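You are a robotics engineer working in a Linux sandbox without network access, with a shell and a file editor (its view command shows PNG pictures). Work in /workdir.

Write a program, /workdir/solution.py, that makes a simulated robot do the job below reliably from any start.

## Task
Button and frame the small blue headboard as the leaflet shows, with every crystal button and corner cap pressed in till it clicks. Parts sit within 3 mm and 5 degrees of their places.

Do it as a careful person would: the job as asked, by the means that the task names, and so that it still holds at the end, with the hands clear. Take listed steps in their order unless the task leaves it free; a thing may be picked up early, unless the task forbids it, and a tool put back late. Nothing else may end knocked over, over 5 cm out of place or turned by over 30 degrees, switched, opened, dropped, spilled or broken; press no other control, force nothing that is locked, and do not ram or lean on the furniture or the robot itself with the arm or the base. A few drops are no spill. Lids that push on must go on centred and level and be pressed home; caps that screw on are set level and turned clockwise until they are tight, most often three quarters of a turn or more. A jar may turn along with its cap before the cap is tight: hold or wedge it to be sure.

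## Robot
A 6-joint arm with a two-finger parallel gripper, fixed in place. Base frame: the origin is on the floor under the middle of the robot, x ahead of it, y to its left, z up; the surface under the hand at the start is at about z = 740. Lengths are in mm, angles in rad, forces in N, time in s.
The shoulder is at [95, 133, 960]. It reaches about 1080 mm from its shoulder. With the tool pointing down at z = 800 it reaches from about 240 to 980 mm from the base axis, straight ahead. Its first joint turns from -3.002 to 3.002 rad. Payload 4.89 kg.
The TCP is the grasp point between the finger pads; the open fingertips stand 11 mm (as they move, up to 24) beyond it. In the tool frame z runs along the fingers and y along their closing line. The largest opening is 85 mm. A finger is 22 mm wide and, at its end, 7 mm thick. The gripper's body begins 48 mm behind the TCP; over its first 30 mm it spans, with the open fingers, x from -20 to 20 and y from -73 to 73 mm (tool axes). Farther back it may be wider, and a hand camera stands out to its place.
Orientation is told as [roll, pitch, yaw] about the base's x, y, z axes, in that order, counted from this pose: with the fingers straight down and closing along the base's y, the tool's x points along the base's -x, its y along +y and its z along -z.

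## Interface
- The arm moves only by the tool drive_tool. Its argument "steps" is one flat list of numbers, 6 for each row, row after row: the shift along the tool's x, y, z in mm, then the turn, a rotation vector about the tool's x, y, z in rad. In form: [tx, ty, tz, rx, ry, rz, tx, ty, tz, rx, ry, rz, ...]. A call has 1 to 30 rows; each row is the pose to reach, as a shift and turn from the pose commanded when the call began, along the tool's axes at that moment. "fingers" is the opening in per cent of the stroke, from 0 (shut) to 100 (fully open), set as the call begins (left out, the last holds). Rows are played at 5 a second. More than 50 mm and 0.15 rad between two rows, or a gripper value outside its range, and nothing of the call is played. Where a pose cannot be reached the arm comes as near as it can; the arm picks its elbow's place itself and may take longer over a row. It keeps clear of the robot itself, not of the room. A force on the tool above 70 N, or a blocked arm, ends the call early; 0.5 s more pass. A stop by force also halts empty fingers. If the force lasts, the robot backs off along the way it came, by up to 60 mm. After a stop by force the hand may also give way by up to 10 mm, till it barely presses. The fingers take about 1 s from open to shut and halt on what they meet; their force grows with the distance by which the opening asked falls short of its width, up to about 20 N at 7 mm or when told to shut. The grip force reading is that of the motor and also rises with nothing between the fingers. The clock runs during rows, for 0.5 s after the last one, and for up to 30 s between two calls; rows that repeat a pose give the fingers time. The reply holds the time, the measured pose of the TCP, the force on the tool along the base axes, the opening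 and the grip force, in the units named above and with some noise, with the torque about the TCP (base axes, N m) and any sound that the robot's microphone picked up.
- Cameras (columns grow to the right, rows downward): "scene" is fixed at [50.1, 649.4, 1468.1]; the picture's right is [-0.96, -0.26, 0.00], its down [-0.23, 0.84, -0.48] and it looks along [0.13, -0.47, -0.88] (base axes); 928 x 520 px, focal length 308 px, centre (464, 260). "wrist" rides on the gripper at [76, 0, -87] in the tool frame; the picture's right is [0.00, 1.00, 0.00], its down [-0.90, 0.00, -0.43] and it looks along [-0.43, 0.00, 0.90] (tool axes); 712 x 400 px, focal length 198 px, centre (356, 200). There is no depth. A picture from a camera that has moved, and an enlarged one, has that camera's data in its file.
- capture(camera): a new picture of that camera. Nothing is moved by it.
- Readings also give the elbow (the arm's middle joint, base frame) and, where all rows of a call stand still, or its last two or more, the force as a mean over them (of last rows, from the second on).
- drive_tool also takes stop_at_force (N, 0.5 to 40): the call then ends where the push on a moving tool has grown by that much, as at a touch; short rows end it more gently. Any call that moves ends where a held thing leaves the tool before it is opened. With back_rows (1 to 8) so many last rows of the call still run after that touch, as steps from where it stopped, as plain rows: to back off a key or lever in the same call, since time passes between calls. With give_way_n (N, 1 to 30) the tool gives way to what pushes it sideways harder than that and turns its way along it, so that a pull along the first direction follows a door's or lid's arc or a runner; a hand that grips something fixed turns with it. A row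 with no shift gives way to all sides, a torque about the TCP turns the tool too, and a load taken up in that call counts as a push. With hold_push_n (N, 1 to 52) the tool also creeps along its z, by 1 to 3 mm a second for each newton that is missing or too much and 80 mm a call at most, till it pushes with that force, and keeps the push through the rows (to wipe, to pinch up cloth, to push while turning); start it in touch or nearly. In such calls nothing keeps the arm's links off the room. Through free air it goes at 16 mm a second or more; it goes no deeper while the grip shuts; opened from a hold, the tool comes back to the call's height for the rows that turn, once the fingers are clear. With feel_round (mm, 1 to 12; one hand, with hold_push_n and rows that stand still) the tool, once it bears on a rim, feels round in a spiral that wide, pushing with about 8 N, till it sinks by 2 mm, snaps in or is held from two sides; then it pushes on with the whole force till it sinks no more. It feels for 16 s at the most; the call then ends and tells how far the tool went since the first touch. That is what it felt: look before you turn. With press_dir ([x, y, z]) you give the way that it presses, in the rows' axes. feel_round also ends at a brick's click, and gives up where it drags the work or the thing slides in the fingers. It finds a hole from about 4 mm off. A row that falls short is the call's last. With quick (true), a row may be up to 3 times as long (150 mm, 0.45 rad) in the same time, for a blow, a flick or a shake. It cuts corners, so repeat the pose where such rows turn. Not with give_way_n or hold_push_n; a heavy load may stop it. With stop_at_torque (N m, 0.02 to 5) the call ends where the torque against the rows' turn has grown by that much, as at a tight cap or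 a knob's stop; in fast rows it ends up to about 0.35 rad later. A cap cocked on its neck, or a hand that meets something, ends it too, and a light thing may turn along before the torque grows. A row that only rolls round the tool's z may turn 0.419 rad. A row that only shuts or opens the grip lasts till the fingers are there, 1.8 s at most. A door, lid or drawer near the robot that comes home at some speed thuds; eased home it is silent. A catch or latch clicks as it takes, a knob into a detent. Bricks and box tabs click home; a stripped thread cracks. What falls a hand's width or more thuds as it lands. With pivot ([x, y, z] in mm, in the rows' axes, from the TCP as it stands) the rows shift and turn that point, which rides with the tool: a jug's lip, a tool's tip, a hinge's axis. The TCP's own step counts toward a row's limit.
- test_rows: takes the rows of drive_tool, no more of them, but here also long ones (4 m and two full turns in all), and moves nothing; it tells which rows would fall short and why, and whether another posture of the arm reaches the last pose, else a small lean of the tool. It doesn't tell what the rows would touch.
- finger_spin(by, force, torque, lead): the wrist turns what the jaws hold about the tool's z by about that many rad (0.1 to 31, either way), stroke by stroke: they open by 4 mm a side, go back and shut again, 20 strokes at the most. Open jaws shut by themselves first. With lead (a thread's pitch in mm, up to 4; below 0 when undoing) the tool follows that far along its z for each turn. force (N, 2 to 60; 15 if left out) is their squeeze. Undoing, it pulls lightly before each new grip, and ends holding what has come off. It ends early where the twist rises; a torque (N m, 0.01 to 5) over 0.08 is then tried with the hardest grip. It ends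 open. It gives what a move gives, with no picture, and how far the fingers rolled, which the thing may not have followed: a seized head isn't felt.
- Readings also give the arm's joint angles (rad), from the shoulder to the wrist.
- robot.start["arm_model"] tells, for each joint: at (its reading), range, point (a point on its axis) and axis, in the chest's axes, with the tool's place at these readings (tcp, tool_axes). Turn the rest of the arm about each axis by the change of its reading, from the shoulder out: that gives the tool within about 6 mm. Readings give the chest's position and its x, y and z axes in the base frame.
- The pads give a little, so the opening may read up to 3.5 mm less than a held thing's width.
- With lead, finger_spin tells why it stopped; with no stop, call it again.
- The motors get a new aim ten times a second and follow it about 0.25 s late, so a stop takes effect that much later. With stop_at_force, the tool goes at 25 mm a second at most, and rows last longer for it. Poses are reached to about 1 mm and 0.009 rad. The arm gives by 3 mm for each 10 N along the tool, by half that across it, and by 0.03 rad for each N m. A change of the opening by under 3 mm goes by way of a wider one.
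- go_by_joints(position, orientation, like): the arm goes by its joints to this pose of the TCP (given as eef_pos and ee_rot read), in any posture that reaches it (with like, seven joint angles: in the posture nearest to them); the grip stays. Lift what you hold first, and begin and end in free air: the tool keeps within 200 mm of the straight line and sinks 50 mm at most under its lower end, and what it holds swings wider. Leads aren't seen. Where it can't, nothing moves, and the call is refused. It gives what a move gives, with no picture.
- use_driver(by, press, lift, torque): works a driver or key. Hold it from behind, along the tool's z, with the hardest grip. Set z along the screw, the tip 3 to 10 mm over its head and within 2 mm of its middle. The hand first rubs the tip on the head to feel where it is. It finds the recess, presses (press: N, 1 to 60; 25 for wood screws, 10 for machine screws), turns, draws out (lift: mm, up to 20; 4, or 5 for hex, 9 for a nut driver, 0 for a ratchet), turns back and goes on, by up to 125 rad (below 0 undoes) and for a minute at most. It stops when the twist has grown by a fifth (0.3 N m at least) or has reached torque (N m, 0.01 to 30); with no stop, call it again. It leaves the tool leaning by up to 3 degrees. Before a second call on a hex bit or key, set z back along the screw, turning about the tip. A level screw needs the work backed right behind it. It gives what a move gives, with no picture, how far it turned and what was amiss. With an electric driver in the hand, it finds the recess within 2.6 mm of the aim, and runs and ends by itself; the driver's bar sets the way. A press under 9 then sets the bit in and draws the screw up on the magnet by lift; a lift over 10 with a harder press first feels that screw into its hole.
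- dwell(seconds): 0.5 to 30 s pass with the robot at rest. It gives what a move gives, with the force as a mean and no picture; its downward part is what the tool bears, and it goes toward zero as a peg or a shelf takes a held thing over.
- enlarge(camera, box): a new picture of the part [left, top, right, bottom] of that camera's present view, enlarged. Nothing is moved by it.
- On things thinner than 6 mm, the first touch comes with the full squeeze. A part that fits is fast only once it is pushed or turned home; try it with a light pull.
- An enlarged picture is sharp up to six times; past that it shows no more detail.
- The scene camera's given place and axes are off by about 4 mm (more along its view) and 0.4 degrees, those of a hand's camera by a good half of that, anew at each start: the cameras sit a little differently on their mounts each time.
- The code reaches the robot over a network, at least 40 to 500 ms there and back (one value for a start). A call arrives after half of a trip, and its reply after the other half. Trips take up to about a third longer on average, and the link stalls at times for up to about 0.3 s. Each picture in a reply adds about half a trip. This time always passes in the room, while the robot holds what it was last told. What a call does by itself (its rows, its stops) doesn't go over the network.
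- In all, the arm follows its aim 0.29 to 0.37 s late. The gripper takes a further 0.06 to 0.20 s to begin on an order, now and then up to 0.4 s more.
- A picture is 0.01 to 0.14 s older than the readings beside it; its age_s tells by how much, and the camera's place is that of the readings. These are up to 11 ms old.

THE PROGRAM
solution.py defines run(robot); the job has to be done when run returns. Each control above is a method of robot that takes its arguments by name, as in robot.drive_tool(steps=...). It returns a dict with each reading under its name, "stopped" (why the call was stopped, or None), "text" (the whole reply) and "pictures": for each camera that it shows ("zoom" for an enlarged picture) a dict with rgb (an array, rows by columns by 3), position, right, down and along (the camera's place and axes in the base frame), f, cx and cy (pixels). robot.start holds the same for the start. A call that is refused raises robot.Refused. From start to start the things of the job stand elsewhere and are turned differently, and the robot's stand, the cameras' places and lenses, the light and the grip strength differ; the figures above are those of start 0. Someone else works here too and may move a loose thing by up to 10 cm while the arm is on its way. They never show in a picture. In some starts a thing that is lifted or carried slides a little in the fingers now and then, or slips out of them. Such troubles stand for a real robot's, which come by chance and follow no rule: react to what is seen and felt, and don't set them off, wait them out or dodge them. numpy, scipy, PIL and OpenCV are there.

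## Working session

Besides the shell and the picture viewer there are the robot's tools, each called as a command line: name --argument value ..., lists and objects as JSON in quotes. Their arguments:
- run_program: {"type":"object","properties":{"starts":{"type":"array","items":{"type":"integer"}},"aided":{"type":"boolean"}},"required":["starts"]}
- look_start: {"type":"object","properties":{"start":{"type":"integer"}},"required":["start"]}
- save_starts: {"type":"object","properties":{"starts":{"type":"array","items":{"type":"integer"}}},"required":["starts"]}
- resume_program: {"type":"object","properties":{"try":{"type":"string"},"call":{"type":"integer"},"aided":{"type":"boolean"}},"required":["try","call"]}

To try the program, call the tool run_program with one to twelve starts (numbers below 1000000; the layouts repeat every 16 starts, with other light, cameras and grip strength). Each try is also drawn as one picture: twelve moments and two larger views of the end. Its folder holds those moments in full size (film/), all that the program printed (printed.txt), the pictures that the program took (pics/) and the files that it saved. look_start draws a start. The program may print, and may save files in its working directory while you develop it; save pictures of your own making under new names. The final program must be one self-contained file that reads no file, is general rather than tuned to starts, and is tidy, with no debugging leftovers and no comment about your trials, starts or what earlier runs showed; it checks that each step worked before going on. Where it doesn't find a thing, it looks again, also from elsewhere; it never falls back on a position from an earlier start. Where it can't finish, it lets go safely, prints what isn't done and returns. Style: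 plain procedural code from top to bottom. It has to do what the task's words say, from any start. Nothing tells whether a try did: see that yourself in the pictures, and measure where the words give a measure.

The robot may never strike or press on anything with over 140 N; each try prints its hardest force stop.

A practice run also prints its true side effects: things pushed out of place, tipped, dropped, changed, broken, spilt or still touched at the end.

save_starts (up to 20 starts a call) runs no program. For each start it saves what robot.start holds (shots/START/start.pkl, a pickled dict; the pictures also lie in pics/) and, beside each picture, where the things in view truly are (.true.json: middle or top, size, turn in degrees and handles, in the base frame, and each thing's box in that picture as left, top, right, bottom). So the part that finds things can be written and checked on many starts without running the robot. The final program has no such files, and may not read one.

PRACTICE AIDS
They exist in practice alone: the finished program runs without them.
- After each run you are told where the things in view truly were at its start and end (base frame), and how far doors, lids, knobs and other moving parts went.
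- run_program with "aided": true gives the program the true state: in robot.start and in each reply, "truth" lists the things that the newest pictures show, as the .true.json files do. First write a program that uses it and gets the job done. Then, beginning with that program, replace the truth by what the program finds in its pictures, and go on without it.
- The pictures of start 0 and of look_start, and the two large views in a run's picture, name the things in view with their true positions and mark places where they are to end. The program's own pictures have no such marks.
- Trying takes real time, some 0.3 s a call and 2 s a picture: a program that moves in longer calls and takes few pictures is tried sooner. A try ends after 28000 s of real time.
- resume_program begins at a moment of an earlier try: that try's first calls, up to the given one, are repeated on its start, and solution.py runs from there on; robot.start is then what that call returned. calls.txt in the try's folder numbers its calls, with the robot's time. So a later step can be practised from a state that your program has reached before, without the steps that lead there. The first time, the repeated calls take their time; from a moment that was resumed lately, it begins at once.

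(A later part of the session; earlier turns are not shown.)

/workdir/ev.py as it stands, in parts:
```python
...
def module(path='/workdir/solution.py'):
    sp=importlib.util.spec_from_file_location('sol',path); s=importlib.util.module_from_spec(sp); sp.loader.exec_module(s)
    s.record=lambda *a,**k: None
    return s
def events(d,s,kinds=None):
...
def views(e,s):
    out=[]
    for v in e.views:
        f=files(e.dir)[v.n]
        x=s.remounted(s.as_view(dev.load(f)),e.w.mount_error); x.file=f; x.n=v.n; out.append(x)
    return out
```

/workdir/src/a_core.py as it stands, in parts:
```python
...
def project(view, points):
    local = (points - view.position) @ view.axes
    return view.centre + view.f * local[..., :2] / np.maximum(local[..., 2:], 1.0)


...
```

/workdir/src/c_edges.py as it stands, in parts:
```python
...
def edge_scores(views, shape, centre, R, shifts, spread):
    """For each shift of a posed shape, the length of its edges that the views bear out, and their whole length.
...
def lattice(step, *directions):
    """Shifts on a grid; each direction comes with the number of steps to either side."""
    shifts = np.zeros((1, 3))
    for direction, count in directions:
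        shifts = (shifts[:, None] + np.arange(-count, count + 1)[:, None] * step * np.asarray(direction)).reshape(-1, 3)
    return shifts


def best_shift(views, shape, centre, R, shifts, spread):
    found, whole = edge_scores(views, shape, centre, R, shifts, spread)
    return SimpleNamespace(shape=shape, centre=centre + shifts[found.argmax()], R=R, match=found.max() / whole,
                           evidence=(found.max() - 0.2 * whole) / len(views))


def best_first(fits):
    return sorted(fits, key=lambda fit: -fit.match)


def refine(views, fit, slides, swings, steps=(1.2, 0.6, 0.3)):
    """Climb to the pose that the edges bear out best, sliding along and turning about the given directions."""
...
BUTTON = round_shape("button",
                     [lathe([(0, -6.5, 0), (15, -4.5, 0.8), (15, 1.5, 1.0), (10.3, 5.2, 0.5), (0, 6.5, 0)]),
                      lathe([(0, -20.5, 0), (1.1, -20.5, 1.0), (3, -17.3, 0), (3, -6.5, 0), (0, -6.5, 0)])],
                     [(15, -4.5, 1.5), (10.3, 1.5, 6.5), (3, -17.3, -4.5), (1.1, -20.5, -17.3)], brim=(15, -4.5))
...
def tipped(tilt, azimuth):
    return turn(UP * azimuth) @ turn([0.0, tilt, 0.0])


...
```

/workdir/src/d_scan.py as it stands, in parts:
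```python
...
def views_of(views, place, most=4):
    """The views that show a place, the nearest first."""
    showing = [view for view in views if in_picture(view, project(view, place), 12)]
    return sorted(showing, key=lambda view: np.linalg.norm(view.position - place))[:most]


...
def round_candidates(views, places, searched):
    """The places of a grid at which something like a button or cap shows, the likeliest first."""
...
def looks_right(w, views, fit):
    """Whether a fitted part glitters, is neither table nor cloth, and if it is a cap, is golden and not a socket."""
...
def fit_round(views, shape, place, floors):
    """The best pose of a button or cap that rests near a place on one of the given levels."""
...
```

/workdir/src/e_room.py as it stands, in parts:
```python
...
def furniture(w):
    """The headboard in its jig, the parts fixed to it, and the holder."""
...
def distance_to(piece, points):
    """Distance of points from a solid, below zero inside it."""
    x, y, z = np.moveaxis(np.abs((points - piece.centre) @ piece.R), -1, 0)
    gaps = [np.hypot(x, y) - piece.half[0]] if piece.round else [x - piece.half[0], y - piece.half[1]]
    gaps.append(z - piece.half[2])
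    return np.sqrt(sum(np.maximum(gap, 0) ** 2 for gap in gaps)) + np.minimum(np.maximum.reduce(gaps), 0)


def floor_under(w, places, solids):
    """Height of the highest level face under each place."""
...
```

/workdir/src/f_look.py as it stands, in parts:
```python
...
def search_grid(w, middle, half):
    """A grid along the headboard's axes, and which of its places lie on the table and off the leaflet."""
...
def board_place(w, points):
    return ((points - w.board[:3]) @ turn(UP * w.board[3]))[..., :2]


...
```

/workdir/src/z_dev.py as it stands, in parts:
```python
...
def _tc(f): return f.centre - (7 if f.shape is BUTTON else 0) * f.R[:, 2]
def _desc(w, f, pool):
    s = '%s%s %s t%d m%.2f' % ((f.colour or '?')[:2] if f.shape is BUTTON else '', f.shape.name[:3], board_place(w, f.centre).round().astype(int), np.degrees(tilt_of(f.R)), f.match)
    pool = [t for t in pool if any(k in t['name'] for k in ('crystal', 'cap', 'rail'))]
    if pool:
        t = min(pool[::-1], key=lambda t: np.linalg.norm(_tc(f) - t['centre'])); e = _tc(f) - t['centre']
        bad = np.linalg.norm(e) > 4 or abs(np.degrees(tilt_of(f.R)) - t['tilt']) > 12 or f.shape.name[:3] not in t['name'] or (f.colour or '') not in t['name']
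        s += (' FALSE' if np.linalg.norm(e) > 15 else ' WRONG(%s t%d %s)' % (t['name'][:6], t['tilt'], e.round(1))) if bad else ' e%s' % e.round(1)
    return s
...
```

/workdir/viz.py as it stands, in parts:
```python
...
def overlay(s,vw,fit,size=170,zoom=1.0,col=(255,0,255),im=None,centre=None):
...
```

run_program --starts '[108,109,110,111,105,107]' --aided true

```text
start 108: the program ran to its end; ended at 1090 s after 744 calls; force stops 0; side effects: none; picture: runs/022_start108/film.png
truly, at the start (base frame, mm): long frame rail middle [941.0, 105.0, 752.0], turned 42.0 degrees; short frame rail middle [866.0, 180.0, 752.0], turned 45.0 degrees; long frame rail middle [1015.0, 43.0, 752.0], turned -143.0 degrees; short frame rail middle [890.0, 133.0, 752.0], turned 45.0 degrees; clear crystal button middle [544.0, 769.0, 754.0], turned -162.0 degrees; clear crystal button middle [750.0, 525.0, 754.0], turned -11.0 degrees; clear crystal button middle [301.0, 515.0, 754.0], turned -16.0 degrees; clear crystal button middle [363.0, 745.0, 754.0], turned -54.0 degrees; clear crystal button middle [294.0, 670.0, 754.0], turned 63.0 degrees; clear crystal button middle [691.0, 579.0, 754.0], turned 31.0 degrees; amber crystal button middle [317.0, 578.0, 754.0], turned -29.0 degrees; amber crystal button middle [409.0, 400.0, 754.0], turned 172.0 degrees; amber crystal button middle [612.0, 658.0, 754.0], turned -123.0 degrees; amber crystal button middle [467.0, 474.0, 754.0], turned -142.0 degrees; corner cap middle [345.0, 488.0, 748.0], turned 118.0 degrees; corner cap middle [243.0, 638.0, 748.0], turned -127.0 degrees
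truly, at the end (base frame, mm): long frame rail middle [616.0, 263.0, 764.0], turned 135.0 degrees; short frame rail middle [586.0, 452.0, 764.0], turned 45.0 degrees; long frame rail middle [775.0, 420.0, 764.0], turned 135.0 degrees; short frame rail middle [806.0, 230.0, 764.0], turned 45.0 degrees; clear crystal button middle [704.0, 254.0, 768.0], turned 153.0 degrees; clear crystal button middle [608.0, 351.0, 768.0], turned -27.0 degrees; clear crystal button middle [782.0, 332.0, 768.0], turned -45.0 degrees; clear crystal button middle [686.0, 428.0, 768.0], turned -86.0 degrees; clear crystal button middle [767.0, 269.0, 768.0], turned 17.0 degrees; clear crystal button middle [623.0, 414.0, 768.0], turned 14.0 degrees; amber crystal button middle [656.0, 303.0, 768.0], turned -78.0 degrees; amber crystal button middle [734.0, 380.0, 768.0], turned 154.0 degrees; amber crystal button middle [719.0, 317.0, 768.0], turned -154.0 degrees; amber crystal button middle [671.0, 365.0, 768.0], turned -159.0 degrees; corner cap middle [507.0, 374.0, 785.0], turned 101.0 degrees; corner cap middle [726.0, 152.0, 785.0], turned 158.0 degrees
                                                                                                                                                                                                                                                                                                                                                                                                                                                                                                                                                                                                                                                                                                                                                                                                                                                                                                                                                                                                                                                                                                                                                                                                                                                                                     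                                                                                                                                                                                                                                                                                                                                                                                                                                                                                                                                                                                                                                                                                                                                                                                                                                                                                                                                                                                                                                                                                                                                                                                                                                                                                                           end

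start 109: the program ran to its end; ended at 1390 s after 761 calls; force stops 0; side effects: none; picture: runs/022_start109/film.png
truly, at the start (base frame, mm): long frame rail middle [848.0, 16.0, 752.0], turned 48.0 degrees; short frame rail middle [804.0, 126.0, 752.0], turned 50.0 degrees; long frame rail middle [1020.0, -13.0, 752.0], turned -167.0 degrees; short frame rail middle [819.0, 62.0, 752.0], turned 45.0 degrees; clear crystal button middle [411.0, 392.0, 754.0], turned -173.0 degrees; clear crystal button middle [585.0, 549.0, 754.0], turned 103.0 degrees; clear crystal button middle [264.0, 519.0, 754.0], turned 139.0 degrees; clear crystal button middle [503.0, 610.0, 754.0], turned 44.0 degrees; clear crystal button middle [185.0, 506.0, 754.0], turned -81.0 degrees; clear crystal button middle [320.0, 291.0, 754.0], turned -178.0 degrees; amber crystal button middle [238.0, 652.0, 750.0], turned -32.0 degrees; amber crystal button middle [291.0, 412.0, 750.0], turned -16.0 degrees; amber crystal button middle [221.0, 434.0, 754.0], turned -144.0 degrees; amber crystal button middle [346.0, 682.0, 754.0], turned -121.0 degrees; corner cap middle [264.0, 664.0, 748.0], turned 2.0 degrees; corner cap middle [552.0, 693.0, 748.0], turned 121.0 degrees
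truly, at the end (base frame, mm): long frame rail middle [546.0, 192.0, 764.0], turned 135.0 degrees; short frame rail middle [514.0, 381.0, 764.0], turned 45.0 degrees; long frame rail middle [703.0, 350.0, 764.0], turned 135.0 degrees; short frame rail middle [735.0, 161.0, 764.0], turned 45.0 degrees; clear crystal button middle [697.0, 199.0, 768.0], turned 158.0 degrees; clear crystal button middle [616.0, 358.0, 768.0], turned 87.0 degrees; clear crystal button middle [538.0, 280.0, 768.0], turned 88.0 degrees; clear crystal button middle [553.0, 343.0, 768.0], turned 28.0 degrees; clear crystal button middle [712.0, 262.0, 768.0], turned -123.0 degrees; clear crystal button middle [634.0, 184.0, 768.0], turned 153.0 degrees; amber crystal button middle [601.0, 295.0, 768.0], turned -71.0 degrees; amber crystal button middle [586.0, 232.0, 768.0], turned -41.0 degrees; amber crystal button middle [664.0, 310.0, 768.0], turned -178.0 degrees; amber crystal button middle [649.0, 247.0, 768.0], turned -166.0 degrees; corner cap middle [657.0, 82.0, 785.0], turned -77.0 degrees; corner cap middle [814.0, 239.0, 785.0], turned 92.0 degrees
                                                                                                                                                                                                                                                                                                                                                                                                                                                                                                                                                                                                                                                                                                                                                                                                                                                                                                                                                                                                                                                                                                                                                                                                                                                                                       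                                                                                                                                                                                                                                                                                                                                                                                                                                                                                                                                                                                                                                                                                                                                                                                                                                                                                                                                                                                                                                                                                                                                                                                                                                                                                                         end

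start 110: the program ran to its end; ended at 2261 s after 1073 calls; force stops 0; side effects: none; picture: runs/022_start110/film.png
truly, at the start (base frame, mm): long frame rail middle [922.0, 67.0, 752.0], turned 45.0 degrees; short frame rail middle [842.0, 171.0, 752.0], turned 51.0 degrees; long frame rail middle [989.0, -37.0, 752.0], turned 24.0 degrees; short frame rail middle [825.0, 65.0, 752.0], turned 47.0 degrees; clear crystal button middle [276.0, 551.0, 754.0], turned -69.0 degrees; clear crystal button middle [314.0, 730.0, 750.0], turned -98.0 degrees; clear crystal button middle [314.0, 373.0, 754.0], turned -18.0 degrees; clear crystal button middle [349.0, 504.0, 754.0], turned -150.0 degrees; clear crystal button middle [295.0, 479.0, 754.0], turned -12.0 degrees; clear crystal button middle [462.0, 405.0, 754.0], turned 8.0 degrees; amber crystal button middle [370.0, 349.0, 754.0], turned -147.0 degrees; amber crystal button middle [630.0, 578.0, 754.0], turned -60.0 degrees; amber crystal button middle [264.0, 633.0, 754.0], turned 143.0 degrees; amber crystal button middle [529.0, 703.0, 754.0], turned -92.0 degrees; corner cap middle [297.0, 400.0, 748.0], turned -116.0 degrees; corner cap middle [333.0, 747.0, 748.0], turned 168.0 degrees
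truly, at the end (base frame, mm): long frame rail middle [738.0, 384.0, 764.0], turned 135.0 degrees; short frame rail middle [842.0, 171.0, 752.0], turned 51.0 degrees; long frame rail middle [581.0, 226.0, 764.0], turned 135.0 degrees; short frame rail middle [825.0, 65.0, 752.0], turned 47.0 degrees; clear crystal button middle [650.0, 393.0, 768.0], turned -97.0 degrees; clear crystal button middle [572.0, 315.0, 768.0], turned -107.0 degrees; clear crystal button middle [669.0, 219.0, 768.0], turned -48.0 degrees; clear crystal button middle [746.0, 297.0, 768.0], turned -175.0 degrees; clear crystal button middle [731.0, 234.0, 768.0], turned -56.0 degrees; clear crystal button middle [587.0, 378.0, 768.0], turned -8.0 degrees; amber crystal button middle [635.0, 330.0, 768.0], turned -161.0 degrees; amber crystal button middle [698.0, 345.0, 768.0], turned -73.0 degrees; amber crystal button middle [620.0, 267.0, 768.0], turned 99.0 degrees; amber crystal button middle [683.0, 282.0, 768.0], turned -122.0 degrees; corner cap middle [297.0, 400.0, 748.0], turned -116.0 degrees; corner cap middle [231.0, 577.0, 748.0], turned 167.0 degrees
                                                                                                                                                                                                                                                                                                                                                                                                                                                                                                                                                                                                                                                                                                                                                                                                                                                                                                                                                                                                                                                                                                                                                                                                                                                                                   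                                                                                                                                                                                                                                                                                                                                                                                                                                                                                                                                                                                                                                                                                                                                                                                                                                                                                                                                                                                                                                                                                                                                                                                                                                                                                                             end

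start 111: the program ran to its end; ended at 1218 s after 772 calls; force stops 0; side effects: none; picture: runs/022_start111/film.png
truly, at the start (base frame, mm): long frame rail middle [822.0, 165.0, 752.0], turned 60.0 degrees; short frame rail middle [981.0, 56.0, 752.0], turned -147.0 degrees; long frame rail middle [904.0, 119.0, 752.0], turned 45.0 degrees; short frame rail middle [523.0, 249.0, 752.0], turned -37.0 degrees; clear crystal button middle [354.0, 450.0, 754.0], turned 162.0 degrees; clear crystal button middle [429.0, 835.0, 754.0], turned -91.0 degrees; clear crystal button middle [512.0, 774.0, 754.0], turned 23.0 degrees; clear crystal button middle [223.0, 713.0, 754.0], turned -80.0 degrees; clear crystal button middle [465.0, 542.0, 754.0], turned 41.0 degrees; clear crystal button middle [410.0, 487.0, 754.0], turned 108.0 degrees; amber crystal button middle [212.0, 578.0, 754.0], turned 99.0 degrees; amber crystal button middle [309.0, 533.0, 754.0], turned -108.0 degrees; amber crystal button middle [379.0, 581.0, 754.0], turned -49.0 degrees; amber crystal button middle [276.0, 634.0, 754.0], turned 1.0 degrees; corner cap middle [245.0, 776.0, 748.0], turned -55.0 degrees; corner cap middle [537.0, 715.0, 748.0], turned 147.0 degrees
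truly, at the end (base frame, mm): long frame rail middle [546.0, 333.0, 764.0], turned 135.0 degrees; short frame rail middle [512.0, 522.0, 764.0], turned -135.0 degrees; long frame rail middle [701.0, 491.0, 764.0], turned 135.0 degrees; short frame rail middle [735.0, 302.0, 764.0], turned 45.0 degrees; clear crystal button middle [696.0, 340.0, 768.0], turned 123.0 degrees; clear crystal button middle [551.0, 484.0, 768.0], turned -125.0 degrees; clear crystal button middle [537.0, 421.0, 768.0], turned 9.0 degrees; clear crystal button middle [634.0, 325.0, 768.0], turned -123.0 degrees; clear crystal button middle [711.0, 403.0, 768.0], turned 26.0 degrees; clear crystal button middle [614.0, 499.0, 768.0], turned 90.0 degrees; amber crystal button middle [663.0, 451.0, 768.0], turned 72.0 degrees; amber crystal button middle [585.0, 373.0, 768.0], turned -131.0 degrees; amber crystal button middle [648.0, 388.0, 768.0], turned -80.0 degrees; amber crystal button middle [600.0, 436.0, 768.0], turned -31.0 degrees; corner cap middle [435.0, 443.0, 786.0], turned -54.0 degrees; corner cap middle [591.0, 601.0, 785.0], turned 147.0 degrees
                                                                                                                                                                                                                                                                                                                                                                                                                                                                                                                                                                                                                                                                                                                                                                                                                                                                                                                                                                                                                                                                                                                                                                                                                                                                                     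                                                                                                                                                                                                                                                                                                                                                                                                                                                                                                                                                                                                                                                                                                                                                                                                                                                                                                                                                                                                                                                                                                                                                                                                                                                                                                           end

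start 105: the program ran to its end; ended at 1513 s after 779 calls; force stops 0; side effects: none; picture: runs/022_start105/film.png
truly, at the start (base frame, mm): long frame rail middle [791.0, 161.0, 752.0], turned 45.0 degrees; short frame rail middle [677.0, 229.0, 752.0], turned 37.0 degrees; long frame rail middle [866.0, 119.0, 752.0], turned -146.0 degrees; short frame rail middle [761.0, 221.0, 752.0], turned 45.0 degrees; clear crystal button middle [345.0, 389.0, 754.0], turned 34.0 degrees; clear crystal button middle [371.0, 343.0, 754.0], turned 138.0 degrees; clear crystal button middle [172.0, 748.0, 754.0], turned -85.0 degrees; clear crystal button middle [396.0, 826.0, 754.0], turned -22.0 degrees; clear crystal button middle [574.0, 613.0, 750.0], turned -159.0 degrees; clear crystal button middle [134.0, 605.0, 754.0], turned 166.0 degrees; amber crystal button middle [232.0, 645.0, 754.0], turned 86.0 degrees; amber crystal button middle [476.0, 705.0, 754.0], turned 152.0 degrees; amber crystal button middle [171.0, 550.0, 754.0], turned 21.0 degrees; amber crystal button middle [305.0, 422.0, 754.0], turned 39.0 degrees; corner cap middle [254.0, 869.0, 748.0], turned -14.0 degrees; corner cap middle [313.0, 498.0, 748.0], turned -58.0 degrees
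truly, at the end (base frame, mm): long frame rail middle [632.0, 492.0, 764.0], turned 135.0 degrees; short frame rail middle [664.0, 303.0, 764.0], turned 45.0 degrees; long frame rail middle [475.0, 334.0, 764.0], turned -45.0 degrees; short frame rail middle [443.0, 524.0, 764.0], turned 45.0 degrees; clear crystal button middle [626.0, 341.0, 768.0], turned 20.0 degrees; clear crystal button middle [544.0, 500.0, 768.0], turned 133.0 degrees; clear crystal button middle [466.0, 422.0, 768.0], turned -170.0 degrees; clear crystal button middle [481.0, 485.0, 768.0], turned -43.0 degrees; clear crystal button middle [563.0, 326.0, 768.0], turned -148.0 degrees; clear crystal button middle [640.0, 404.0, 768.0], turned 122.0 degrees; amber crystal button middle [529.0, 437.0, 768.0], turned 56.0 degrees; amber crystal button middle [515.0, 374.0, 768.0], turned 121.0 degrees; amber crystal button middle [592.0, 452.0, 768.0], turned -10.0 degrees; amber crystal button middle [578.0, 389.0, 768.0], turned 24.0 degrees; corner cap middle [586.0, 224.0, 785.0], turned -91.0 degrees; corner cap middle [365.0, 444.0, 785.0], turned -58.0 degrees
                                                                                                                                                                                                                                                                                                                                                                                                                                                                                                                                                                                                                                                                                                                                                                                                                                                                                                                                                                                                                                                                                                                                                                                                                                                                                      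                                                                                                                                                                                                                                                                                                                                                                                                                                                                                                                                                                                                                                                                                                                                                                                                                                                                                                                                                                                                                                                                                                                                                                                                                                                                                                          end

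start 107: the program ran to its end; ended at 1398 s after 683 calls; force stops 0; side effects: none; picture: runs/022_start107/film.png
truly, at the start (base frame, mm): long frame rail middle [822.0, 115.0, 752.0], turned 41.0 degrees; short frame rail middle [739.0, 216.0, 752.0], turned 45.0 degrees; long frame rail middle [928.0, 43.0, 752.0], turned 33.0 degrees; short frame rail middle [806.0, 195.0, 752.0], turned -134.0 degrees; clear crystal button middle [194.0, 562.0, 754.0], turned -99.0 degrees; clear crystal button middle [290.0, 815.0, 754.0], turned -178.0 degrees; clear crystal button middle [230.0, 648.0, 754.0], turned -67.0 degrees; clear crystal button middle [267.0, 555.0, 754.0], turned -172.0 degrees; clear crystal button middle [206.0, 521.0, 754.0], turned -70.0 degrees; clear crystal button middle [483.0, 553.0, 750.0], turned -72.0 degrees; amber crystal button middle [143.0, 607.0, 754.0], turned -65.0 degrees; amber crystal button middle [505.0, 697.0, 754.0], turned -50.0 degrees; amber crystal button middle [584.0, 631.0, 754.0], turned -88.0 degrees; amber crystal button middle [340.0, 506.0, 754.0], turned -110.0 degrees; corner cap middle [247.0, 737.0, 748.0], turned 19.0 degrees; corner cap middle [315.0, 810.0, 748.0], turned 153.0 degrees
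truly, at the end (base frame, mm): long frame rail middle [822.0, 115.0, 752.0], turned 41.0 degrees; short frame rail middle [739.0, 216.0, 752.0], turned 45.0 degrees; long frame rail middle [928.0, 43.0, 752.0], turned 33.0 degrees; short frame rail middle [806.0, 195.0, 752.0], turned -134.0 degrees; clear crystal button middle [676.0, 368.0, 768.0], turned -143.0 degrees; clear crystal button middle [661.0, 305.0, 768.0], turned 137.0 degrees; clear crystal button middle [579.0, 464.0, 768.0], turned -93.0 degrees; clear crystal button middle [516.0, 449.0, 768.0], turned 98.0 degrees; clear crystal button middle [598.0, 290.0, 768.0], turned -33.0 degrees; clear crystal button middle [479.0, 554.0, 755.0], turned 131.0 degrees; amber crystal button middle [613.0, 353.0, 768.0], turned -110.0 degrees; amber crystal button middle [550.0, 338.0, 768.0], turned -83.0 degrees; amber crystal button middle [628.0, 416.0, 768.0], turned 3.0 degrees; amber crystal button middle [565.0, 401.0, 768.0], turned -125.0 degrees; corner cap middle [247.0, 737.0, 748.0], turned 19.0 degrees; corner cap middle [315.0, 810.0, 748.0], turned 153.0 degrees
                                                                                                                                                                                                                                                                                                                                                                                                                                                                                                                                                                                                                                                                                                                                                                                                                                                                                                                                                                                                                                                                                                                                                                                                                                                                                       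                                                                                                                                                                                                                                                                                                                                                                                                                                                                                                                                                                                                                                                                                                                                                                                                                                                                                                                                                                                                                                                                                                                                                                                                                                                                                                         end
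```

```bash
cd /workdir; python3 lg.py runs/022_start110 > /tmp/l110.txt; wc /tmp/l110.txt; grep -n JOB /tmp/l110.txt; awk '/JOB 12/{f=1} f' /tmp/l110.txt | head -70 | cut -c1-150
```

```text
 181 1474 7939 /tmp/l110.txt
4:JOB 9 clear button 677.7
17:JOB 11 long rail 879.7
```

```bash
cd /workdir; python3 lg.py runs/022_start107 > /tmp/l107.txt; wc /tmp/l107.txt; grep -n JOB /tmp/l107.txt; awk '/JOB 9/{f=1} f' /tmp/l107.txt | head -70 | cut -c1-150
```

```text
  83  681 3855 /tmp/l107.txt
6:JOB 7 clear button 542.2
27:JOB 8 clear button 788.3
39:JOB 9 clear button 909.7
JOB 9 clear button 909.7
 bar [218. -10.] 0.88 ('short rail', (0.65))
 bar [346. -86.] 0.87 ('long rail', (0.65))
 bar [462. -50.] 0.87 ('long rail', (0.68))
 bar [282. 38.] 0.86 ('short rail', (0.65))
SURVEY call 510 table [-590. -230.] [595. 360.] holder [-334. 48.] leaflet [1. 213.]
 clbut [594 -243] t83 m0.39 FALSE g0.07 b0.00
 clbut [506 150] t17 m0.37 FALSE g0.06 b0.00
 look 516 [506. 150.] 
 look 522 [594. -243.] 
 bar [346. -74.] 0.89 ('long rail', (0.68))
 bar [282. 38.] 0.88 ('short rail', (0.7))
 bar [218. -30.] 0.87 ('short rail', (0.65))
 bar [466. -42.] 0.86 ('long rail', (0.7))
SURVEY call 556 table [-590. -230.] [595. 360.] holder [-335. 49.] leaflet [1. 213.]
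 cap [-327 -118] t0 m0.79 FALSE g0.31 b0.00
 clbut [-604 -58] t65 m0.33 FALSE g0.08 b0.00
 look 562 [-604. -58.] 
 bar [282. 2.] 0.89 ('short rail', (0.69))
 bar [218. -30.] 0.88 ('short rail', (0.68))
 bar [346. -86.] 0.87 ('long rail', (0.72))
 bar [462. -58.] 0.87 ('long rail', (0.68))
SURVEY call 596 table [-590. -230.] [595. 360.] holder [-335. 49.] leaflet [1. 213.]
 cap [-328 -120] t0 m0.72 FALSE g0.30 b0.00
 cap [-27 5] t89 m0.51 FALSE g0.10 b0.00
 ?but [554 -241] t103 m0.37 FALSE g0.06 b0.00
 ?but [-607 171] t157 m0.33 FALSE g0.10 b0.00
 look 602 [554. -241.] 
 look 608 [-607. 171.] 
 bar [346. -70.] 0.89 ('long rail', (0.68))
 bar [282. 2.] 0.87 ('short rail', (0.7))
 bar [218. -30.] 0.87 ('short rail', (0.66))
 bar [462. -62.] 0.85 ('long rail', (0.68))
SURVEY call 642 table [-590. -230.] [595. 360.] holder [-335. 49.] leaflet [1. 213.]
 cap [-259 -153] t0 m0.67 FALSE g0.29 b0.00
 bar [218. -6.] 0.88 ('short rail', (0.65))
 bar [346. -86.] 0.87 ('long rail', (0.67))
 bar [462. -54.] 0.87 ('long rail', (0.7))
 bar [282. 38.] 0.86 ('short rail', (0.67))
SURVEY call 676 table [-590. -230.] [595. 360.] holder [-335. 48.] leaflet [1. 213.]
 clbut [507 151] t18 m0.36 FALSE g0.07 b0.00
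 look 682 [507. 151.] 
Not finished: no clear button could be fitted. Still to fit: 1 x clear button, 2 x long rail, 2 x short rail, 4 x cap
real 2448 cpu 1098
end
```

```bash
cd /workdir; sed -n 1,38p /tmp/l107.txt | grep -v ' bar ' | cut -c1-140; echo; sed -n 17,60p /tmp/l110.txt | grep -v ' bar ' | cut -c1-130; tail -22 /tmp/l110.txt| grep -v ' bar ' | cut -c1-130
```

```text
===== runs/022_start107
SURVEY call 46 table [-590. -230.] [595. 360.] holder [-335. 49.] leaflet [1. 213.]
 cap [-327 -120] t0 m0.67 FALSE g0.29 b0.00
 clbut [-355 -100] t45 m0.48 WRONG(clear t180 [0.4 4. -6.2]) g0.15 b0.00
 clbut [-606 174] t36 m0.30 FALSE g0.09 b0.00
JOB 7 clear button 542.2
 look 298 [-355. -100.] cap [-327 -118] t0 m0.95 FALSE | ?but [-355 -98] t180 m0.63 e[-0.8 1. 0. ]
 grasp ('aside', 'lean 59 T 120 open 42 room 3.4')
 grip 29.5 
 lay [-488. -141.] tilt 70.0 lean 50.0 drop 0.0
 laid [-0.5 -0.8 0.9] [-0.5 0. 0. ] False
 look 328 [-202. 47.] clbut [-202 48] t50 m0.57 e[-0.1 1. -0.6]
 grasp None
 grip 26.7 
SLIPPED button [473. 554. 826.] 9.6 None
SURVEY call 374 table [-590. -230.] [595. 360.] holder [-335. 49.] leaflet [1. 213.]
 cap [-259 -156] t0 m0.64 FALSE g0.28 b0.00
 look 380 [-479. -136.] clbut [-479 -135] t50 m0.48 e[-0.3 0.5 -0.1]
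 grasp ('direct', 'lean 29 T 20 open 42 room 5.0')
 grip 29.8 
 hold 396 0.65 [0.1 0.1 0.1] [0. 0. 0.] [-102 1] t0 m0.65 e[0.2 0.1 -0.4]
 insert (0, 0) height 4.6 stop 4.0 [1.7 1.1 0.2] False False lean 20.0
JOB 8 clear button 788.3
 look 417 [-375. -166.] ?but [-375 -165] t180 m0.57 e[-1.1 1.1 1.5]
 grasp ('aside', 'lean 59 T 120 open 42 room 4.9')
 grip 29.2 
 lay [-447. -140.] tilt 70.0 lean 50.0 drop 0.8
 laid [0.1 -0.3 -0.1] [1.1 0.8 0.4] False
 look 446 [-430. -130.] clbut [-437 -134] t52 m0.40 e[-0.9 0.9 0. ]
 grasp ('direct', 'lean 29 T 22 open 42 room 4.8')
 grip 29.1 
 hold? 0.54 0.62
 hold 461 0.54 [-0.1 0.2 -0.1] [0. 0. 0.] [68 -55] t0 m0.54 e[0. 0.6 0. ]
 insert (0, 0) height 4.7 stop 4.0 [-1.1 -0.2 0.1] False False lean 23.0

JOB 11 long rail 879.7
 look 487 [476. -11.] lon [476 -11] t0 m0.93 e[-0.1 0.4 -0.1]
 grasp ('direct', 'lean 4 T 4 open 40 room 13.0')
 grip 28.2 
 STOP 510 stopped in row 5: the held thing left the tool; the commanded pose is now the measured one
SLIPPED long rail [582. 228. 820.] 0.0 stopped in row 5: the held thing left the tool; the commanded pose is now the measured one
SURVEY call 544 table [-595. -230.] [595. 370.] holder [-335. 45.] leaflet [44. 213.]
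 look 550 [1. -110.] lon [-1 -110] t1 m0.99 e[-0.7 1.4 -0.6]
 grasp None
 drag [-1. -107.] [0.3 -0.7 -45.2] [0.1 1. -0.3]
 dragged [-16.2 -17.6 -47.2] [-1.2 0.6 1.1] None
 look 564 [-1. -128.] lon [0 -111] t0 m0.97 e[-0.3 0.5 -1.1]
 grasp None
 drag [0. -108.] [0. 0.5 -44.5] [-0.5 -0.2 1.5]
 dragged [-16.6 -16.2 -46.4] [-1.2 -0.3 2.5] None
 look 578 [0. -129.] lon [1 -111] t0 m0.96 e[0.4 0.2 -0.1]
 grasp None
 drag [1. -108.] [-0.2 0.4 -45.7] [0.2 0.6 0.9]
 dragged [-17.7 -16.5 -48.2] [0.7 -0.8 0.4] None
 look 592 [1. -129.] lon [1 -111] t0 m0.93 e[0.1 0.9 -1.1]
 grasp None
 drag [1. -108.] [-0.6 -0.1 -44.6] [0.8 -0.3 -0.1]
 dragged [-17. -17.8 -47.2] [0.5 -0.1 0.9] None
 look 606 [1. -129.] lon [1 -111] t0 m0.97 e[0.8 0.6 -0.1]
 grasp None
 drag [1. -108.] [-0.1 -1.7 -45.4] [0.9 0. -0.3]
 dragged [-16.5 -17.8 -47.8] [0.9 -0.6 -0.2] None
 look 620 [1. -129.] lon [0 -111] t0 m0.98 e[0.5 0.8 -0.6]
 grasp None
 drag [0. -108.] [-0.3 -0.1 -44.9] [-0.2 0.6 0.9]
 dragged [-17.3 -16.9 -48.1] [0.3 0.1 -0.2] None
 look 634 [0. -129.] lon [1 -111] t0 m0.97 e[1.3 0.5 -1.1]
 grasp None
 drag [1. -108.] [-0.3 -0.8 -44.5] [0.2 -0.3 0.3]
 dragged [-16.6 -17.8 -46.8] [0.2 0. 0.5] None
 look 648 [1. -129.] lon [1 -111] t0 m0.95 e[1. 0.3 -0.1]
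 grasp None
 drag [1. -108.] [1.5 -0.2 -45.5] [-0.5 0.5 -0.1]
 dragged [-16.3 -16.3 -47.6] [0.1 -0.6 1.5] None
 look 659 [1. -129.] lon [1 -111] t0 m0.94 e[0.2 0.5 0.4]
 grasp None
 grasp None
 drag [1. -109.] [0.2 0.1 -44.4] [-1.5 0.4 0. ]
 dragged [-17.1 -17.3 -47.5] [-0.3 0.3 0.9] None
 look 1022 [1. -130.] lon [1 -112] t0 m0.98 e[0.4 1.2 -1.1]
 grasp None
 drag [1. -109.] [0.4 0.1 -44.5] [0.6 -0.5 1. ]
 dragged [-16.4 -17.2 -46.9] [0.7 -0.4 -0.8] None
 look 1036 [1. -130.] lon [1 -112] t0 m0.97 e[0.7 0.9 -1.1]
 grasp None
 drag [1. -109.] [1.9 0.2 -44.5] [-0.1 -0.5 0.5]
 dragged [-15.6 -17.1 -46.4] [-0.4 0.1 0.7] None
 look 1050 [1. -130.] lon [1 -112] t0 m0.99 e[0.4 1.1 -0.6]
 grasp None
 drag [1. -109.] [-0.6 -0.4 -45.1] [-1.5 0.2 -0.2]
 dragged [-17.7 -17.9 -46.8] [-0.2 -0.5 -0.8] None
 look 1064 [1. -130.] lon [1 -112] t0 m0.97 e[0.1 0.8 0.4]
 grasp None
 drag [1. -109.] [-0.3 -0.7 -46. ] [0.7 0.9 0.3]
 dragged [-16.8 -17.4 -48.2] [-0.6 2.3 0.2] None
Not finished: no long rail could be fitted. Still to fit: 1 x long rail, 2 x short rail, 4 x cap
real 2518 cpu 730
end
```

```bash
cd /workdir; cat ev.py; cat bs.py | head -40; cat viz.py | head -30
```

```text
import pickle, glob, numpy as np, dev, importlib.util, os
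from types import SimpleNamespace
def module(path='/workdir/solution.py'):
    sp=importlib.util.spec_from_file_location('sol',path); s=importlib.util.module_from_spec(sp); sp.loader.exec_module(s)
    s.record=lambda *a,**k: None
    return s
def events(d,s,kinds=None):
    class U(pickle.Unpickler):
        def persistent_load(self,p):
            return getattr(s,p[1]) if p[0]=='shape' else SimpleNamespace(n=p[1],truth=p[2])
    f=open(d+'/events.pkl','rb')
    while True:
        try: e=U(f).load()
        except EOFError: return
        if kinds and e['kind'] not in kinds: continue
        e=SimpleNamespace(**e); e.dir=d; e.w.robot=SimpleNamespace(n=e.n)
        e.truth={}
        for v in e.views:
            for t in v.truth or []: e.truth[(t['name'],tuple(np.round(t['centre'])))]=t
        e.truth=list(e.truth.values())
        yield e
import functools
@functools.cache
def files(d):
    calls=[int(l.split()[0]) for l in open(d+'/calls.txt') if l.split()[-1] in ('enlarge','capture')]
    fs=sorted([f for f in glob.glob(d+'/pics/*.png') if not os.path.basename(f).startswith('000_')],key=lambda f:int(os.path.basename(f).split('_')[0]))
    calls=calls[len(calls)-len(fs):]; k=[int(l.split()[0]) for l in open(d+"/calls.txt")]
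    if "014" in d or "015" in d or "016" in d or "017" in d: calls=[c-450 for c in calls]
    return dict(zip(calls,fs))
def views(e,s):
    out=[]
    for v in e.views:
        f=files(e.dir)[v.n]
        x=s.remounted(s.as_view(dev.load(f)),e.w.mount_error); x.file=f; x.n=v.n; out.append(x)
    return out
import ev, dev, viz, numpy as np, sys, time, glob, resource
np.set_printoptions(precision=1,suppress=True)
s=ev.module()
for d in sys.argv[1:]:
  for e in list(ev.events(d,s,['survey'])):
    V=ev.views(e,s); w=e.w; t0=time.process_time()
    it=iter(V); s.look_from=lambda *a: [v for v in [next(it,None)] if v]; s.report_survey=lambda w:None
    s.survey(w)
    print(d,e.n,len(V),'t',round(time.process_time()-t0),'MB',resource.getrusage(0).ru_maxrss//1000)
    F=w.loose
    for f in F:
        r=s._desc(w,f,e.truth)
        if 'WRONG' in r or 'FALSE' in r and not (f.shape is s.CAP and f.match>0.8): print('    ',r,'g%.2f'%getattr(f,'glitter',0))
    for t in e.truth:
        c=np.array(t['centre'])
        if min(np.linalg.norm(s._tc(f)-c) for f in F+w.fixed)>10: print('  MISSED',t['name'],s.board_place(w,c).round(),t['tilt'])
    del V,it
import numpy as np, cv2
def overlay(s,vw,fit,size=170,zoom=1.0,col=(255,0,255),im=None,centre=None):
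    c=s.project(vw,fit.centre if centre is None else centre)
    M=np.array([[zoom,0,size/2-c[0]*zoom],[0,zoom,size/2-c[1]*zoom]])
    if im is None:
        im=cv2.warpAffine(vw.rgb,M,(size,size),flags=cv2.INTER_CUBIC).clip(0,255).astype(np.uint8)
    local,n,l=s.visible_edges(vw,fit.shape,fit.centre,fit.R)
    px=(vw.centre+vw.f*local[:,:2]/local[:,2:])*zoom+M[:,2]
    for p in px: cv2.circle(im,(int(p[0]*16),int(p[1]*16)),14,col,-1,cv2.LINE_AA,4)
    return im
def label(im,t,y=12):
    cv2.putText(im,t,(2,y),0,0.4,(0,0,0),3); cv2.putText(im,t,(2,y),0,0.4,(255,255,0)); return im
```

```bash
cd /workdir; cat > q10.py <<'EOF'
import ev, viz, numpy as np, cv2
np.set_printoptions(precision=1,suppress=True)
s=ev.module(); rows=[]
for e in list(ev.events('runs/022_start107',s,['survey']))[2:5]:
    V=ev.views(e,s); w=e.w
    t=min(e.truth,key=lambda t:np.linalg.norm(np.array(t['centre'])-[479,554,755])); c=np.array(t['centre'])
    print(e.n,t['name'],s.board_place(w,c),t['tilt'],c[2]-w.table)
    near=s.views_of(V,c,6)
    row=[]
    for v in near:
        p=s.project(v,c); M=np.array([[2,0,100-2*p[0]],[0,2,100-2*p[1]]])
        row.append(cv2.warpAffine(v.rgb,M,(200,200),flags=cv2.INTER_CUBIC).clip(0,255).astype(np.uint8))
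    while len(row)<6: row.append(np.zeros_like(row[0]))
    rows.append(np.hstack(row))
    places,searched=s.search_grid(w,s.board_place(w,c),(40,40))
    solids=s.furniture(w); pl=np.dstack([places[...,:2],s.floor_under(w,places,solids)])
    cand=s.round_candidates(V,pl,searched); print(' cand',s.board_place(w,cand),cand[:,2]-w.table)
    for place in list(cand[:2])+[np.r_[c[:2],w.table]]:
        n3=s.views_of(V,place,3)
        floors=np.unique(s.floor_under(w,place+s.lattice(9,((1,0,0),1),((0,1,0),1)),solids).round())[:2]
        f=s.fit_round(n3,s.BUTTON,place,floors); ok=s.looks_right(w,n3,f); f.colour=None
        print('  ',floors,s._desc(w,f,e.truth),ok,round(f.glitter,3),round(f.blue,2),round(min(s.distance_to(p,f.centre) for p in solids),1))
cv2.imwrite('o.png',np.vstack(rows)[...,::-1])
EOF
python3 q10.py
```

```text
510 clear crystal button [-201.7   49.6] 90 15.103631754201274
 cand [] []
   [740.] ?but [-209   51] t20 m0.22 WRONG(clear  t90 [-6.6  5.6 -1.9]) True 0.209 0.0 15.1
556 clear crystal button [-201.7   49.6] 90 15.103631754201274
 cand [[-209.2   52.1]] [0.]
   [740.] ?but [-207   45] t70 m0.26 WRONG(clear  t90 [-2.   4.6 -3.5]) True 0.234 0.0 16.3
   [740.] ?but [-207   45] t70 m0.26 WRONG(clear  t90 [-1.9  4.6 -3.5]) True 0.231 0.0 16.4
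596 clear crystal button [-201.7   49.6] 90 15.103631754201274
 cand [[-211.7   49.6]
 [-186.7   64.6]] [0. 0.]
   [740. 770.] ?but [-209   51] t178 m0.24 WRONG(clear  t90 [-4.1  5.6 -0.6]) True 0.279 0.0 15.1
   [740.] ?but [-181   67] t70 m0.19 FALSE False 0.065 0.0 11.3
   [740.] ?but [-209   51] t180 m0.24 WRONG(clear  t90 [-4.2  5.6 -1. ]) True 0.272 0.0 15.2
```

View /workdir/o.png

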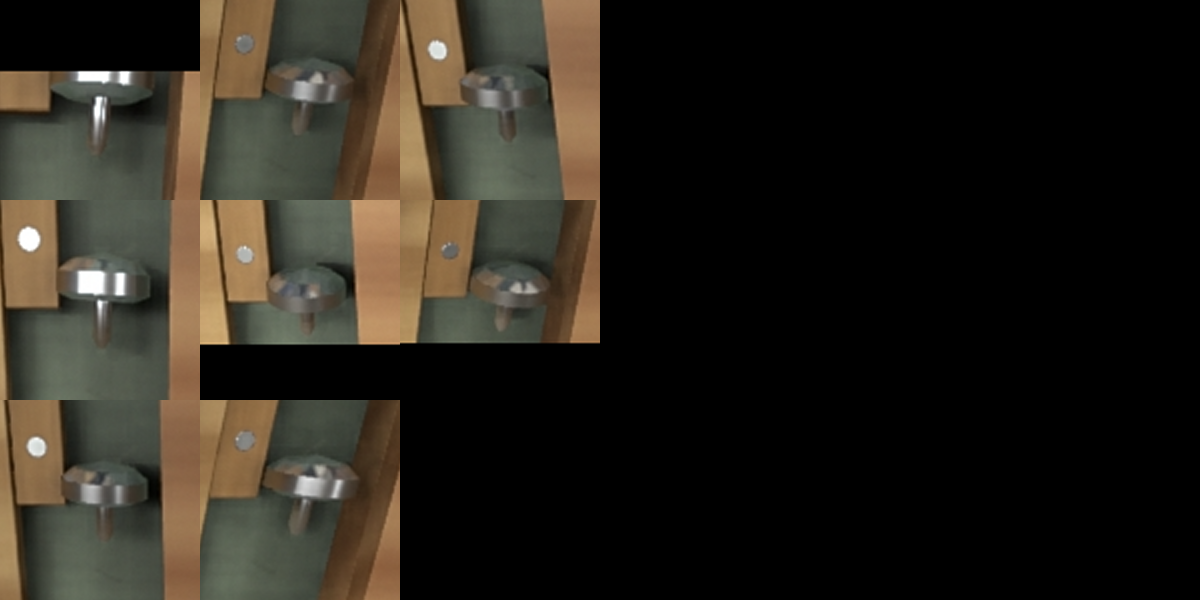

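```bash
cd /workdir; cat > q11.py <<'EOF'
import ev, viz, numpy as np, cv2
from types import SimpleNamespace as N
np.set_printoptions(precision=1,suppress=True)
s=ev.module(); rows=[]
for e in list(ev.events('runs/022_start107',s,['survey']))[1:6]:
    V=ev.views(e,s); w=e.w
    t=min(e.truth,key=lambda t:np.linalg.norm(np.array(t['centre'])-[479,554,755])); c=np.array(t['centre'])
    near=s.views_of(V,c,3)
    fits=[s.best_shift(near,s.BUTTON,c+7*R[:,2],R,s.lattice(0.7,((1,0,0),3),((0,1,0),3)),0.9) for R in [s.tipped(np.pi/2,a) for a in np.arange(64)*np.pi/32]]
    f=s.best_first(fits)[0]; m0=f.match; f=s.refine(near,f,np.eye(3),f.R.T[:2],(0.9,0.5))
    d=s.BUTTON.drums
    per=[round(float(np.divide(*s.edge_scores([v],s.BUTTON,f.centre,f.R,np.zeros((1,3)),0.35))[0]),2) for v in near]
    print(e.n,t['tilt'],round(m0,2),round(f.match,2),round(f.evidence,1),per,(s._tc(f)-c))
    row=[viz.overlay(s,v,f,200,2.0) for v in near]
    while len(row)<3: row.append(np.zeros_like(row[0]))
    rows.append(np.vstack(row))
cv2.imwrite('o.png',np.hstack(rows)[...,::-1])
EOF
python3 q11.py
```

```text
374 90 0.35 0.47 38.0 [0.47] [-0.5  0.7  0.2]
510 90 0.18 0.2 -0.6 [0.22, 0.31, 0.06] [-1.2  0.7  1.1]
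556 90 0.29 0.28 11.4 [0.34, 0.18, 0.32] [-0.6  1.3 -0.5]
596 90 0.22 0.23 4.2 [0.2, 0.25] [-0.3 -2.3  2.3]
642 90 0.28 0.45 33.0 [0.45] [-0.5  0.8 -0.2]
```

View /workdir/o.png

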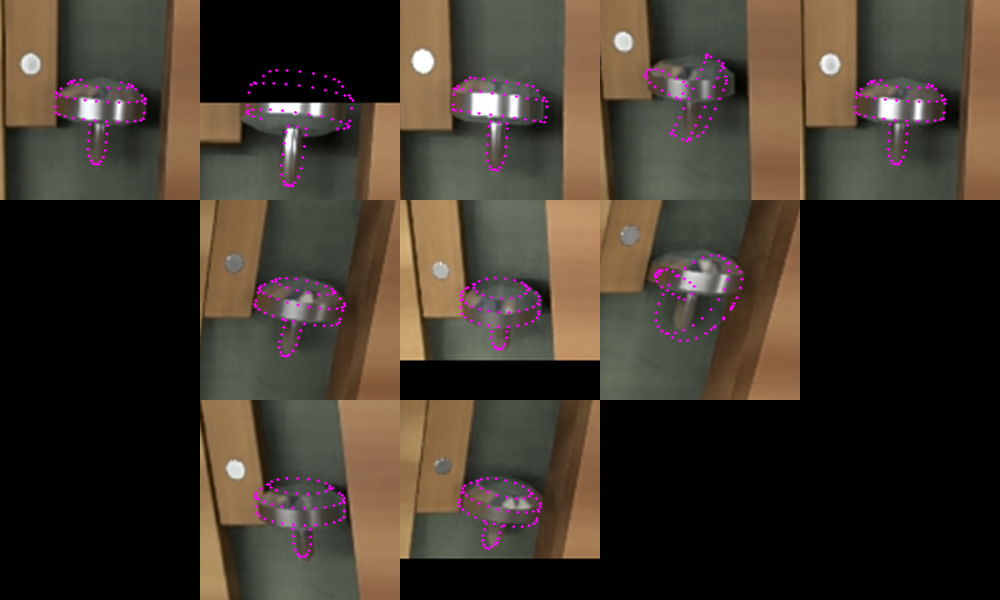

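```bash
cd /workdir; python3 - <<'EOF'
import glob,re
for f in sorted(glob.glob('runs/0[012]*/printed.txt')):
    if int(f[5:8])<8: continue
    L=open(f).read().split('\n')
    for i,l in enumerate(L):
        if l.startswith('  grasp None') and 'but' in L[i-1]:
            nx=[re.sub(r' +',' ',x)[:46] for x in L[i+1:i+7] if not x.startswith(('  hover','  down'))]
            k=next((j for j,x in enumerate(nx) if x.startswith((' look','SURVEY',' bar'))),len(nx))
            print(f[5:17],re.sub(r' +',' ',L[i-1])[5:22],'|',';'.join(re.sub(r'\[.*?\]','',x) for x in nx[:max(k,1)])[:110])
EOF
for s in 108 109 111 105; do python3 lg.py runs/022_start$s | grep -E "=====|SLIP|SURVEY|HEARD|Not fin" | cut -c1-100; done
```

```text
011_start4/p  424 [-68. -57.]  |  look 430  
011_start4/p  442 [-196. -19.] |  look 448  clbut  t42 m0
011_start4/p  448 [-199. -17.] |  look 454  clbut  t42 m0
011_start4/p  454 [-199. -17.] |  look 460  clbut  t42 m0
011_start4/p  460 [-200. -17.] |  look 466  clbut  t42 m0
011_start4/p  466 [-199. -17.] |  look 472  clbut  t45 m0
011_start4/p  472 [-199. -17.] |  look 478  clbut  t42 m0
011_start4/p  478 [-199. -17.] |  look 484  clbut  t40 m0
011_start4/p  484 [-199. -17.] |  look 490  clbut  t45 m0
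011_start4/p  490 [-199. -17.] |  look 496  clbut  t42 m0
011_start4/p  496 [-199. -17.] |  look 502  clbut  t42 m0
011_start4/p  502 [-199. -17.] |  look 508  clbut  t42 m0
011_start4/p  508 [-199. -17.] |  look 514  clbut  t42 m0
011_start4/p  514 [-199. -17.] |  look 520  clbut  t42 m0
011_start4/p  520 [-199. -18.] |  look 526  clbut  t42 m0
011_start4/p  526 [-199. -18.] |  look 532  clbut  t52 m0
011_start4/p  532 [-199. -17.] |  look 538  clbut  t42 m0
011_start4/p  538 [-198. -19.] | Not finished: no clear button could be fitted;;real 1084 cpu 273;.............................................
012_start11/  330 [-202. 46.]  |  grip 27.4 ; lay  tilt 0.0 lean 50.0
012_start4/p  397 [-197. -19.] |  push    F; pushed  False
022_start105  336 [-126. 152.] |  look 340  cap  t0 m0.88
022_start107  328 [-202. 47.]  |  grip 26.7 ;SLIPPED button  9.6 None
022_start110  377 [-539. 55.]  |  look 381  cap  t0 m1.02 e
===== runs/022_start108
SURVEY call 46 table [-595. -230.] [595. 385.] holder [-335. 43.] leaflet [17. 221.]
SURVEY call 709 table [-595. -230.] [595. 385.] holder [-336. 43.] leaflet [17. 221.]
===== runs/022_start109
SURVEY call 46 table [-595. -230.] [595. 360.] holder [-335. 46.] leaflet [85. 198.]
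SURVEY call 722 table [-595. -230.] [595. 360.] holder [-335. 46.] leaflet [85. 198.]
===== runs/022_start111
SURVEY call 46 table [-590. -230.] [595. 370.] holder [-335. 48.] leaflet [-32. 178.]
SURVEY call 550 table [-590. -230.] [595. 370.] holder [-335. 48.] leaflet [-32. 178.]
===== runs/022_start105
SURVEY call 46 table [-595. -230.] [595. 355.] holder [-335. 47.] leaflet [-0. 214.]
```

```bash
cd /workdir; for s in 108 109 111; do echo == $s; awk '/^SURVEY/{n++} n==1 && /^    cap/{print} ' runs/022_start$s/printed.txt | sed 's/  */ /g' | cut -c1-70; grep -B9 -A7 -E "^SURVEY call [0-9]{3}" runs/022_start$s/printed.txt | grep -vE " bar |hover|down|grip|seated|sink|press|hold " | sed 's/  */ /g' | cut -c1-110; done
```

```text
== 108
 cap [-530 -112] t0 m0.95 e[ 0.6 0.3 -0.2] g0.29 b0.00 f0.00
 cap [-351 -146] t0 m0.95 e[-0.2 -0.8 1. ] g0.30 b0.00 f0.00
 cap [-278 -164] t0 m0.87 FALSE g0.30 b0.00 f0.00
 cap [-355 243] t0 m0.85 FALSE g0.33 b0.00 f0.00
 insert (0, 0) height 2.1 stop 0.0 [-0.9 3.5 3.1] False False lean 10.0
JOB 17 cap 972.8
SURVEY call 709 table [-595. -230.] [595. 385.] holder [-336. 43.] leaflet [ 17. 221.]
 cap [-335 -83] t0 m0.95 FALSE g0.30 b0.00 f0.00
 clbut [ -59 -135] t49 m0.31 FALSE g0.05 b0.00 f0.00
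 look 713 [-335. -83.] cap [-335 -83] t0 m1.05 FALSE
 grasp ('direct', 'lean 0 T 0 open 34 room 4.2')
== 109
 cap [-532 26] t0 m1.05 e[ 0.1 -0.7 -1. ] g0.35 b0.00 f0.00
 cap [-350 249] t0 m0.99 e[-1.1 -0.6 0.7] g0.34 b0.00 f0.00
 cap [-198 -179] t0 m0.97 FALSE g0.27 b0.00 f0.00
 cap [-299 -198] t0 m0.90 FALSE g0.31 b0.00 f0.00
 grasp ('direct', 'lean 0 T 0 open 34 room 4.4')
 insert (0, 0) height 2.6 stop 0.0 [-0.6 0.1 0.4] True False lean 0.0
JOB 17 cap 1244.3
SURVEY call 722 table [-595. -230.] [595. 360.] holder [-335. 46.] leaflet [ 85. 198.]
 cap [-299 -198] t0 m1.00 FALSE g0.30 b0.00 f0.00
 ?but [-609 227] t85 m0.35 FALSE g0.09 b0.00 f0.00
 look 726 [-299. -198.] cap [-299 -198] t0 m1.11 FALSE
 grasp ('direct', 'lean 0 T 0 open 34 room 3.9')
== 111
 cap [-526 -7] t0 m0.97 e[-1.8 -0.2 0.3] g0.24 b0.00 f0.00
 cap [-275 154] t0 m0.88 e[-1.4 -1.1 0.7] g0.26 b0.00 f0.00
 cap [-476 -2] t0 m0.82 FALSE g0.29 b0.00 f0.00
 cap [-307 252] t0 m0.81 FALSE g0.26 b0.00 f0.00
 insert (0, 0) height 4.5 stop 4.0 [-0.1 0.9 -0.8] False False lean 0.0
JOB 12 short rail 773.9
 look 504 [504. -3.] sho [505 -4] t0 m0.83 e[-0.1 -0.6 -0.2]
 grasp ('direct', 'lean 4 T 4 open 40 room 13.0')
SURVEY call 550 table [-590. -230.] [595. 370.] holder [-335. 48.] leaflet [-32. 178.]
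 sho [513 -71] t0 m0.72 e[-0.5 0.2 -0.2] g0.00 b0.00 f0.80
 sho [ 43 -189] t0 m0.63 e[-0.6 -2.2 -0.2] g0.00 b0.00 f0.74
 cap [-526 -7] t0 m0.98 e[-1.8 -0.9 0.5] g0.24 b0.00 f0.00
 cap [-307 252] t0 m0.91 FALSE g0.28 b0.00 f0.00
 cap [-476 -2] t0 m0.90 FALSE g0.27 b0.00 f0.00
 cap [-275 154] t0 m0.85 e[-1.4 -0.7 1.7] g0.27 b0.00 f0.00
 look 556 [513. -71.] sho [513 -72] t0 m0.82 e[-0.4 -0.3 -0.2]
```

```bash
cd /workdir; cat src/x_resume.py src/x_r1.py; python3 - <<'EOF'
import ev
s=ev.module()
for e in ev.events('runs/022_start107',s,['survey']): print(e.n,len(e.w.fixed))
for e in ev.events('runs/022_start110',s,['survey','rail']):
    if e.n<560: print(e.kind,e.n,len(e.w.fixed))
EOF
```

```text
def _load(d, kind, k):
    class U(_pickle.Unpickler):
        def persistent_load(self, p):
            return globals()[p[1]] if p[0] == 'shape' else None
    f, es = open('/workdir/runs/' + d + '/events.pkl', 'rb'), []
    while True:
        try: e = U(f).load()
        except EOFError: break
        if e['kind'] == kind: es.append(e)
    return es[k]['w']
def _resume(robot, d, kind, k):
    w = _load(d, kind, k); w.robot = robot; take_reading(w, robot.start); w.held = None
    for p in w.fixed + w.loose: pass
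    return w
def run(robot):
    robot = _Spy(robot)
    w = _resume(robot, '014_start3', 'rail', 0)
    w.lost = True
    try:
        for job in list_jobs(w)[len(w.fixed):]:
            note('JOB', len(w.fixed), job.name, w.reply['clock'])
            fit_part(w, job)
    except Trouble as t: print(t)
    withdraw(w); print(' ' * 3000 + 'end')
46 0
374 7
510 9
556 9
596 9
642 9
676 9
survey 46 0
rail 451 10
rail 487 11
survey 544 11
rail 550 11
```

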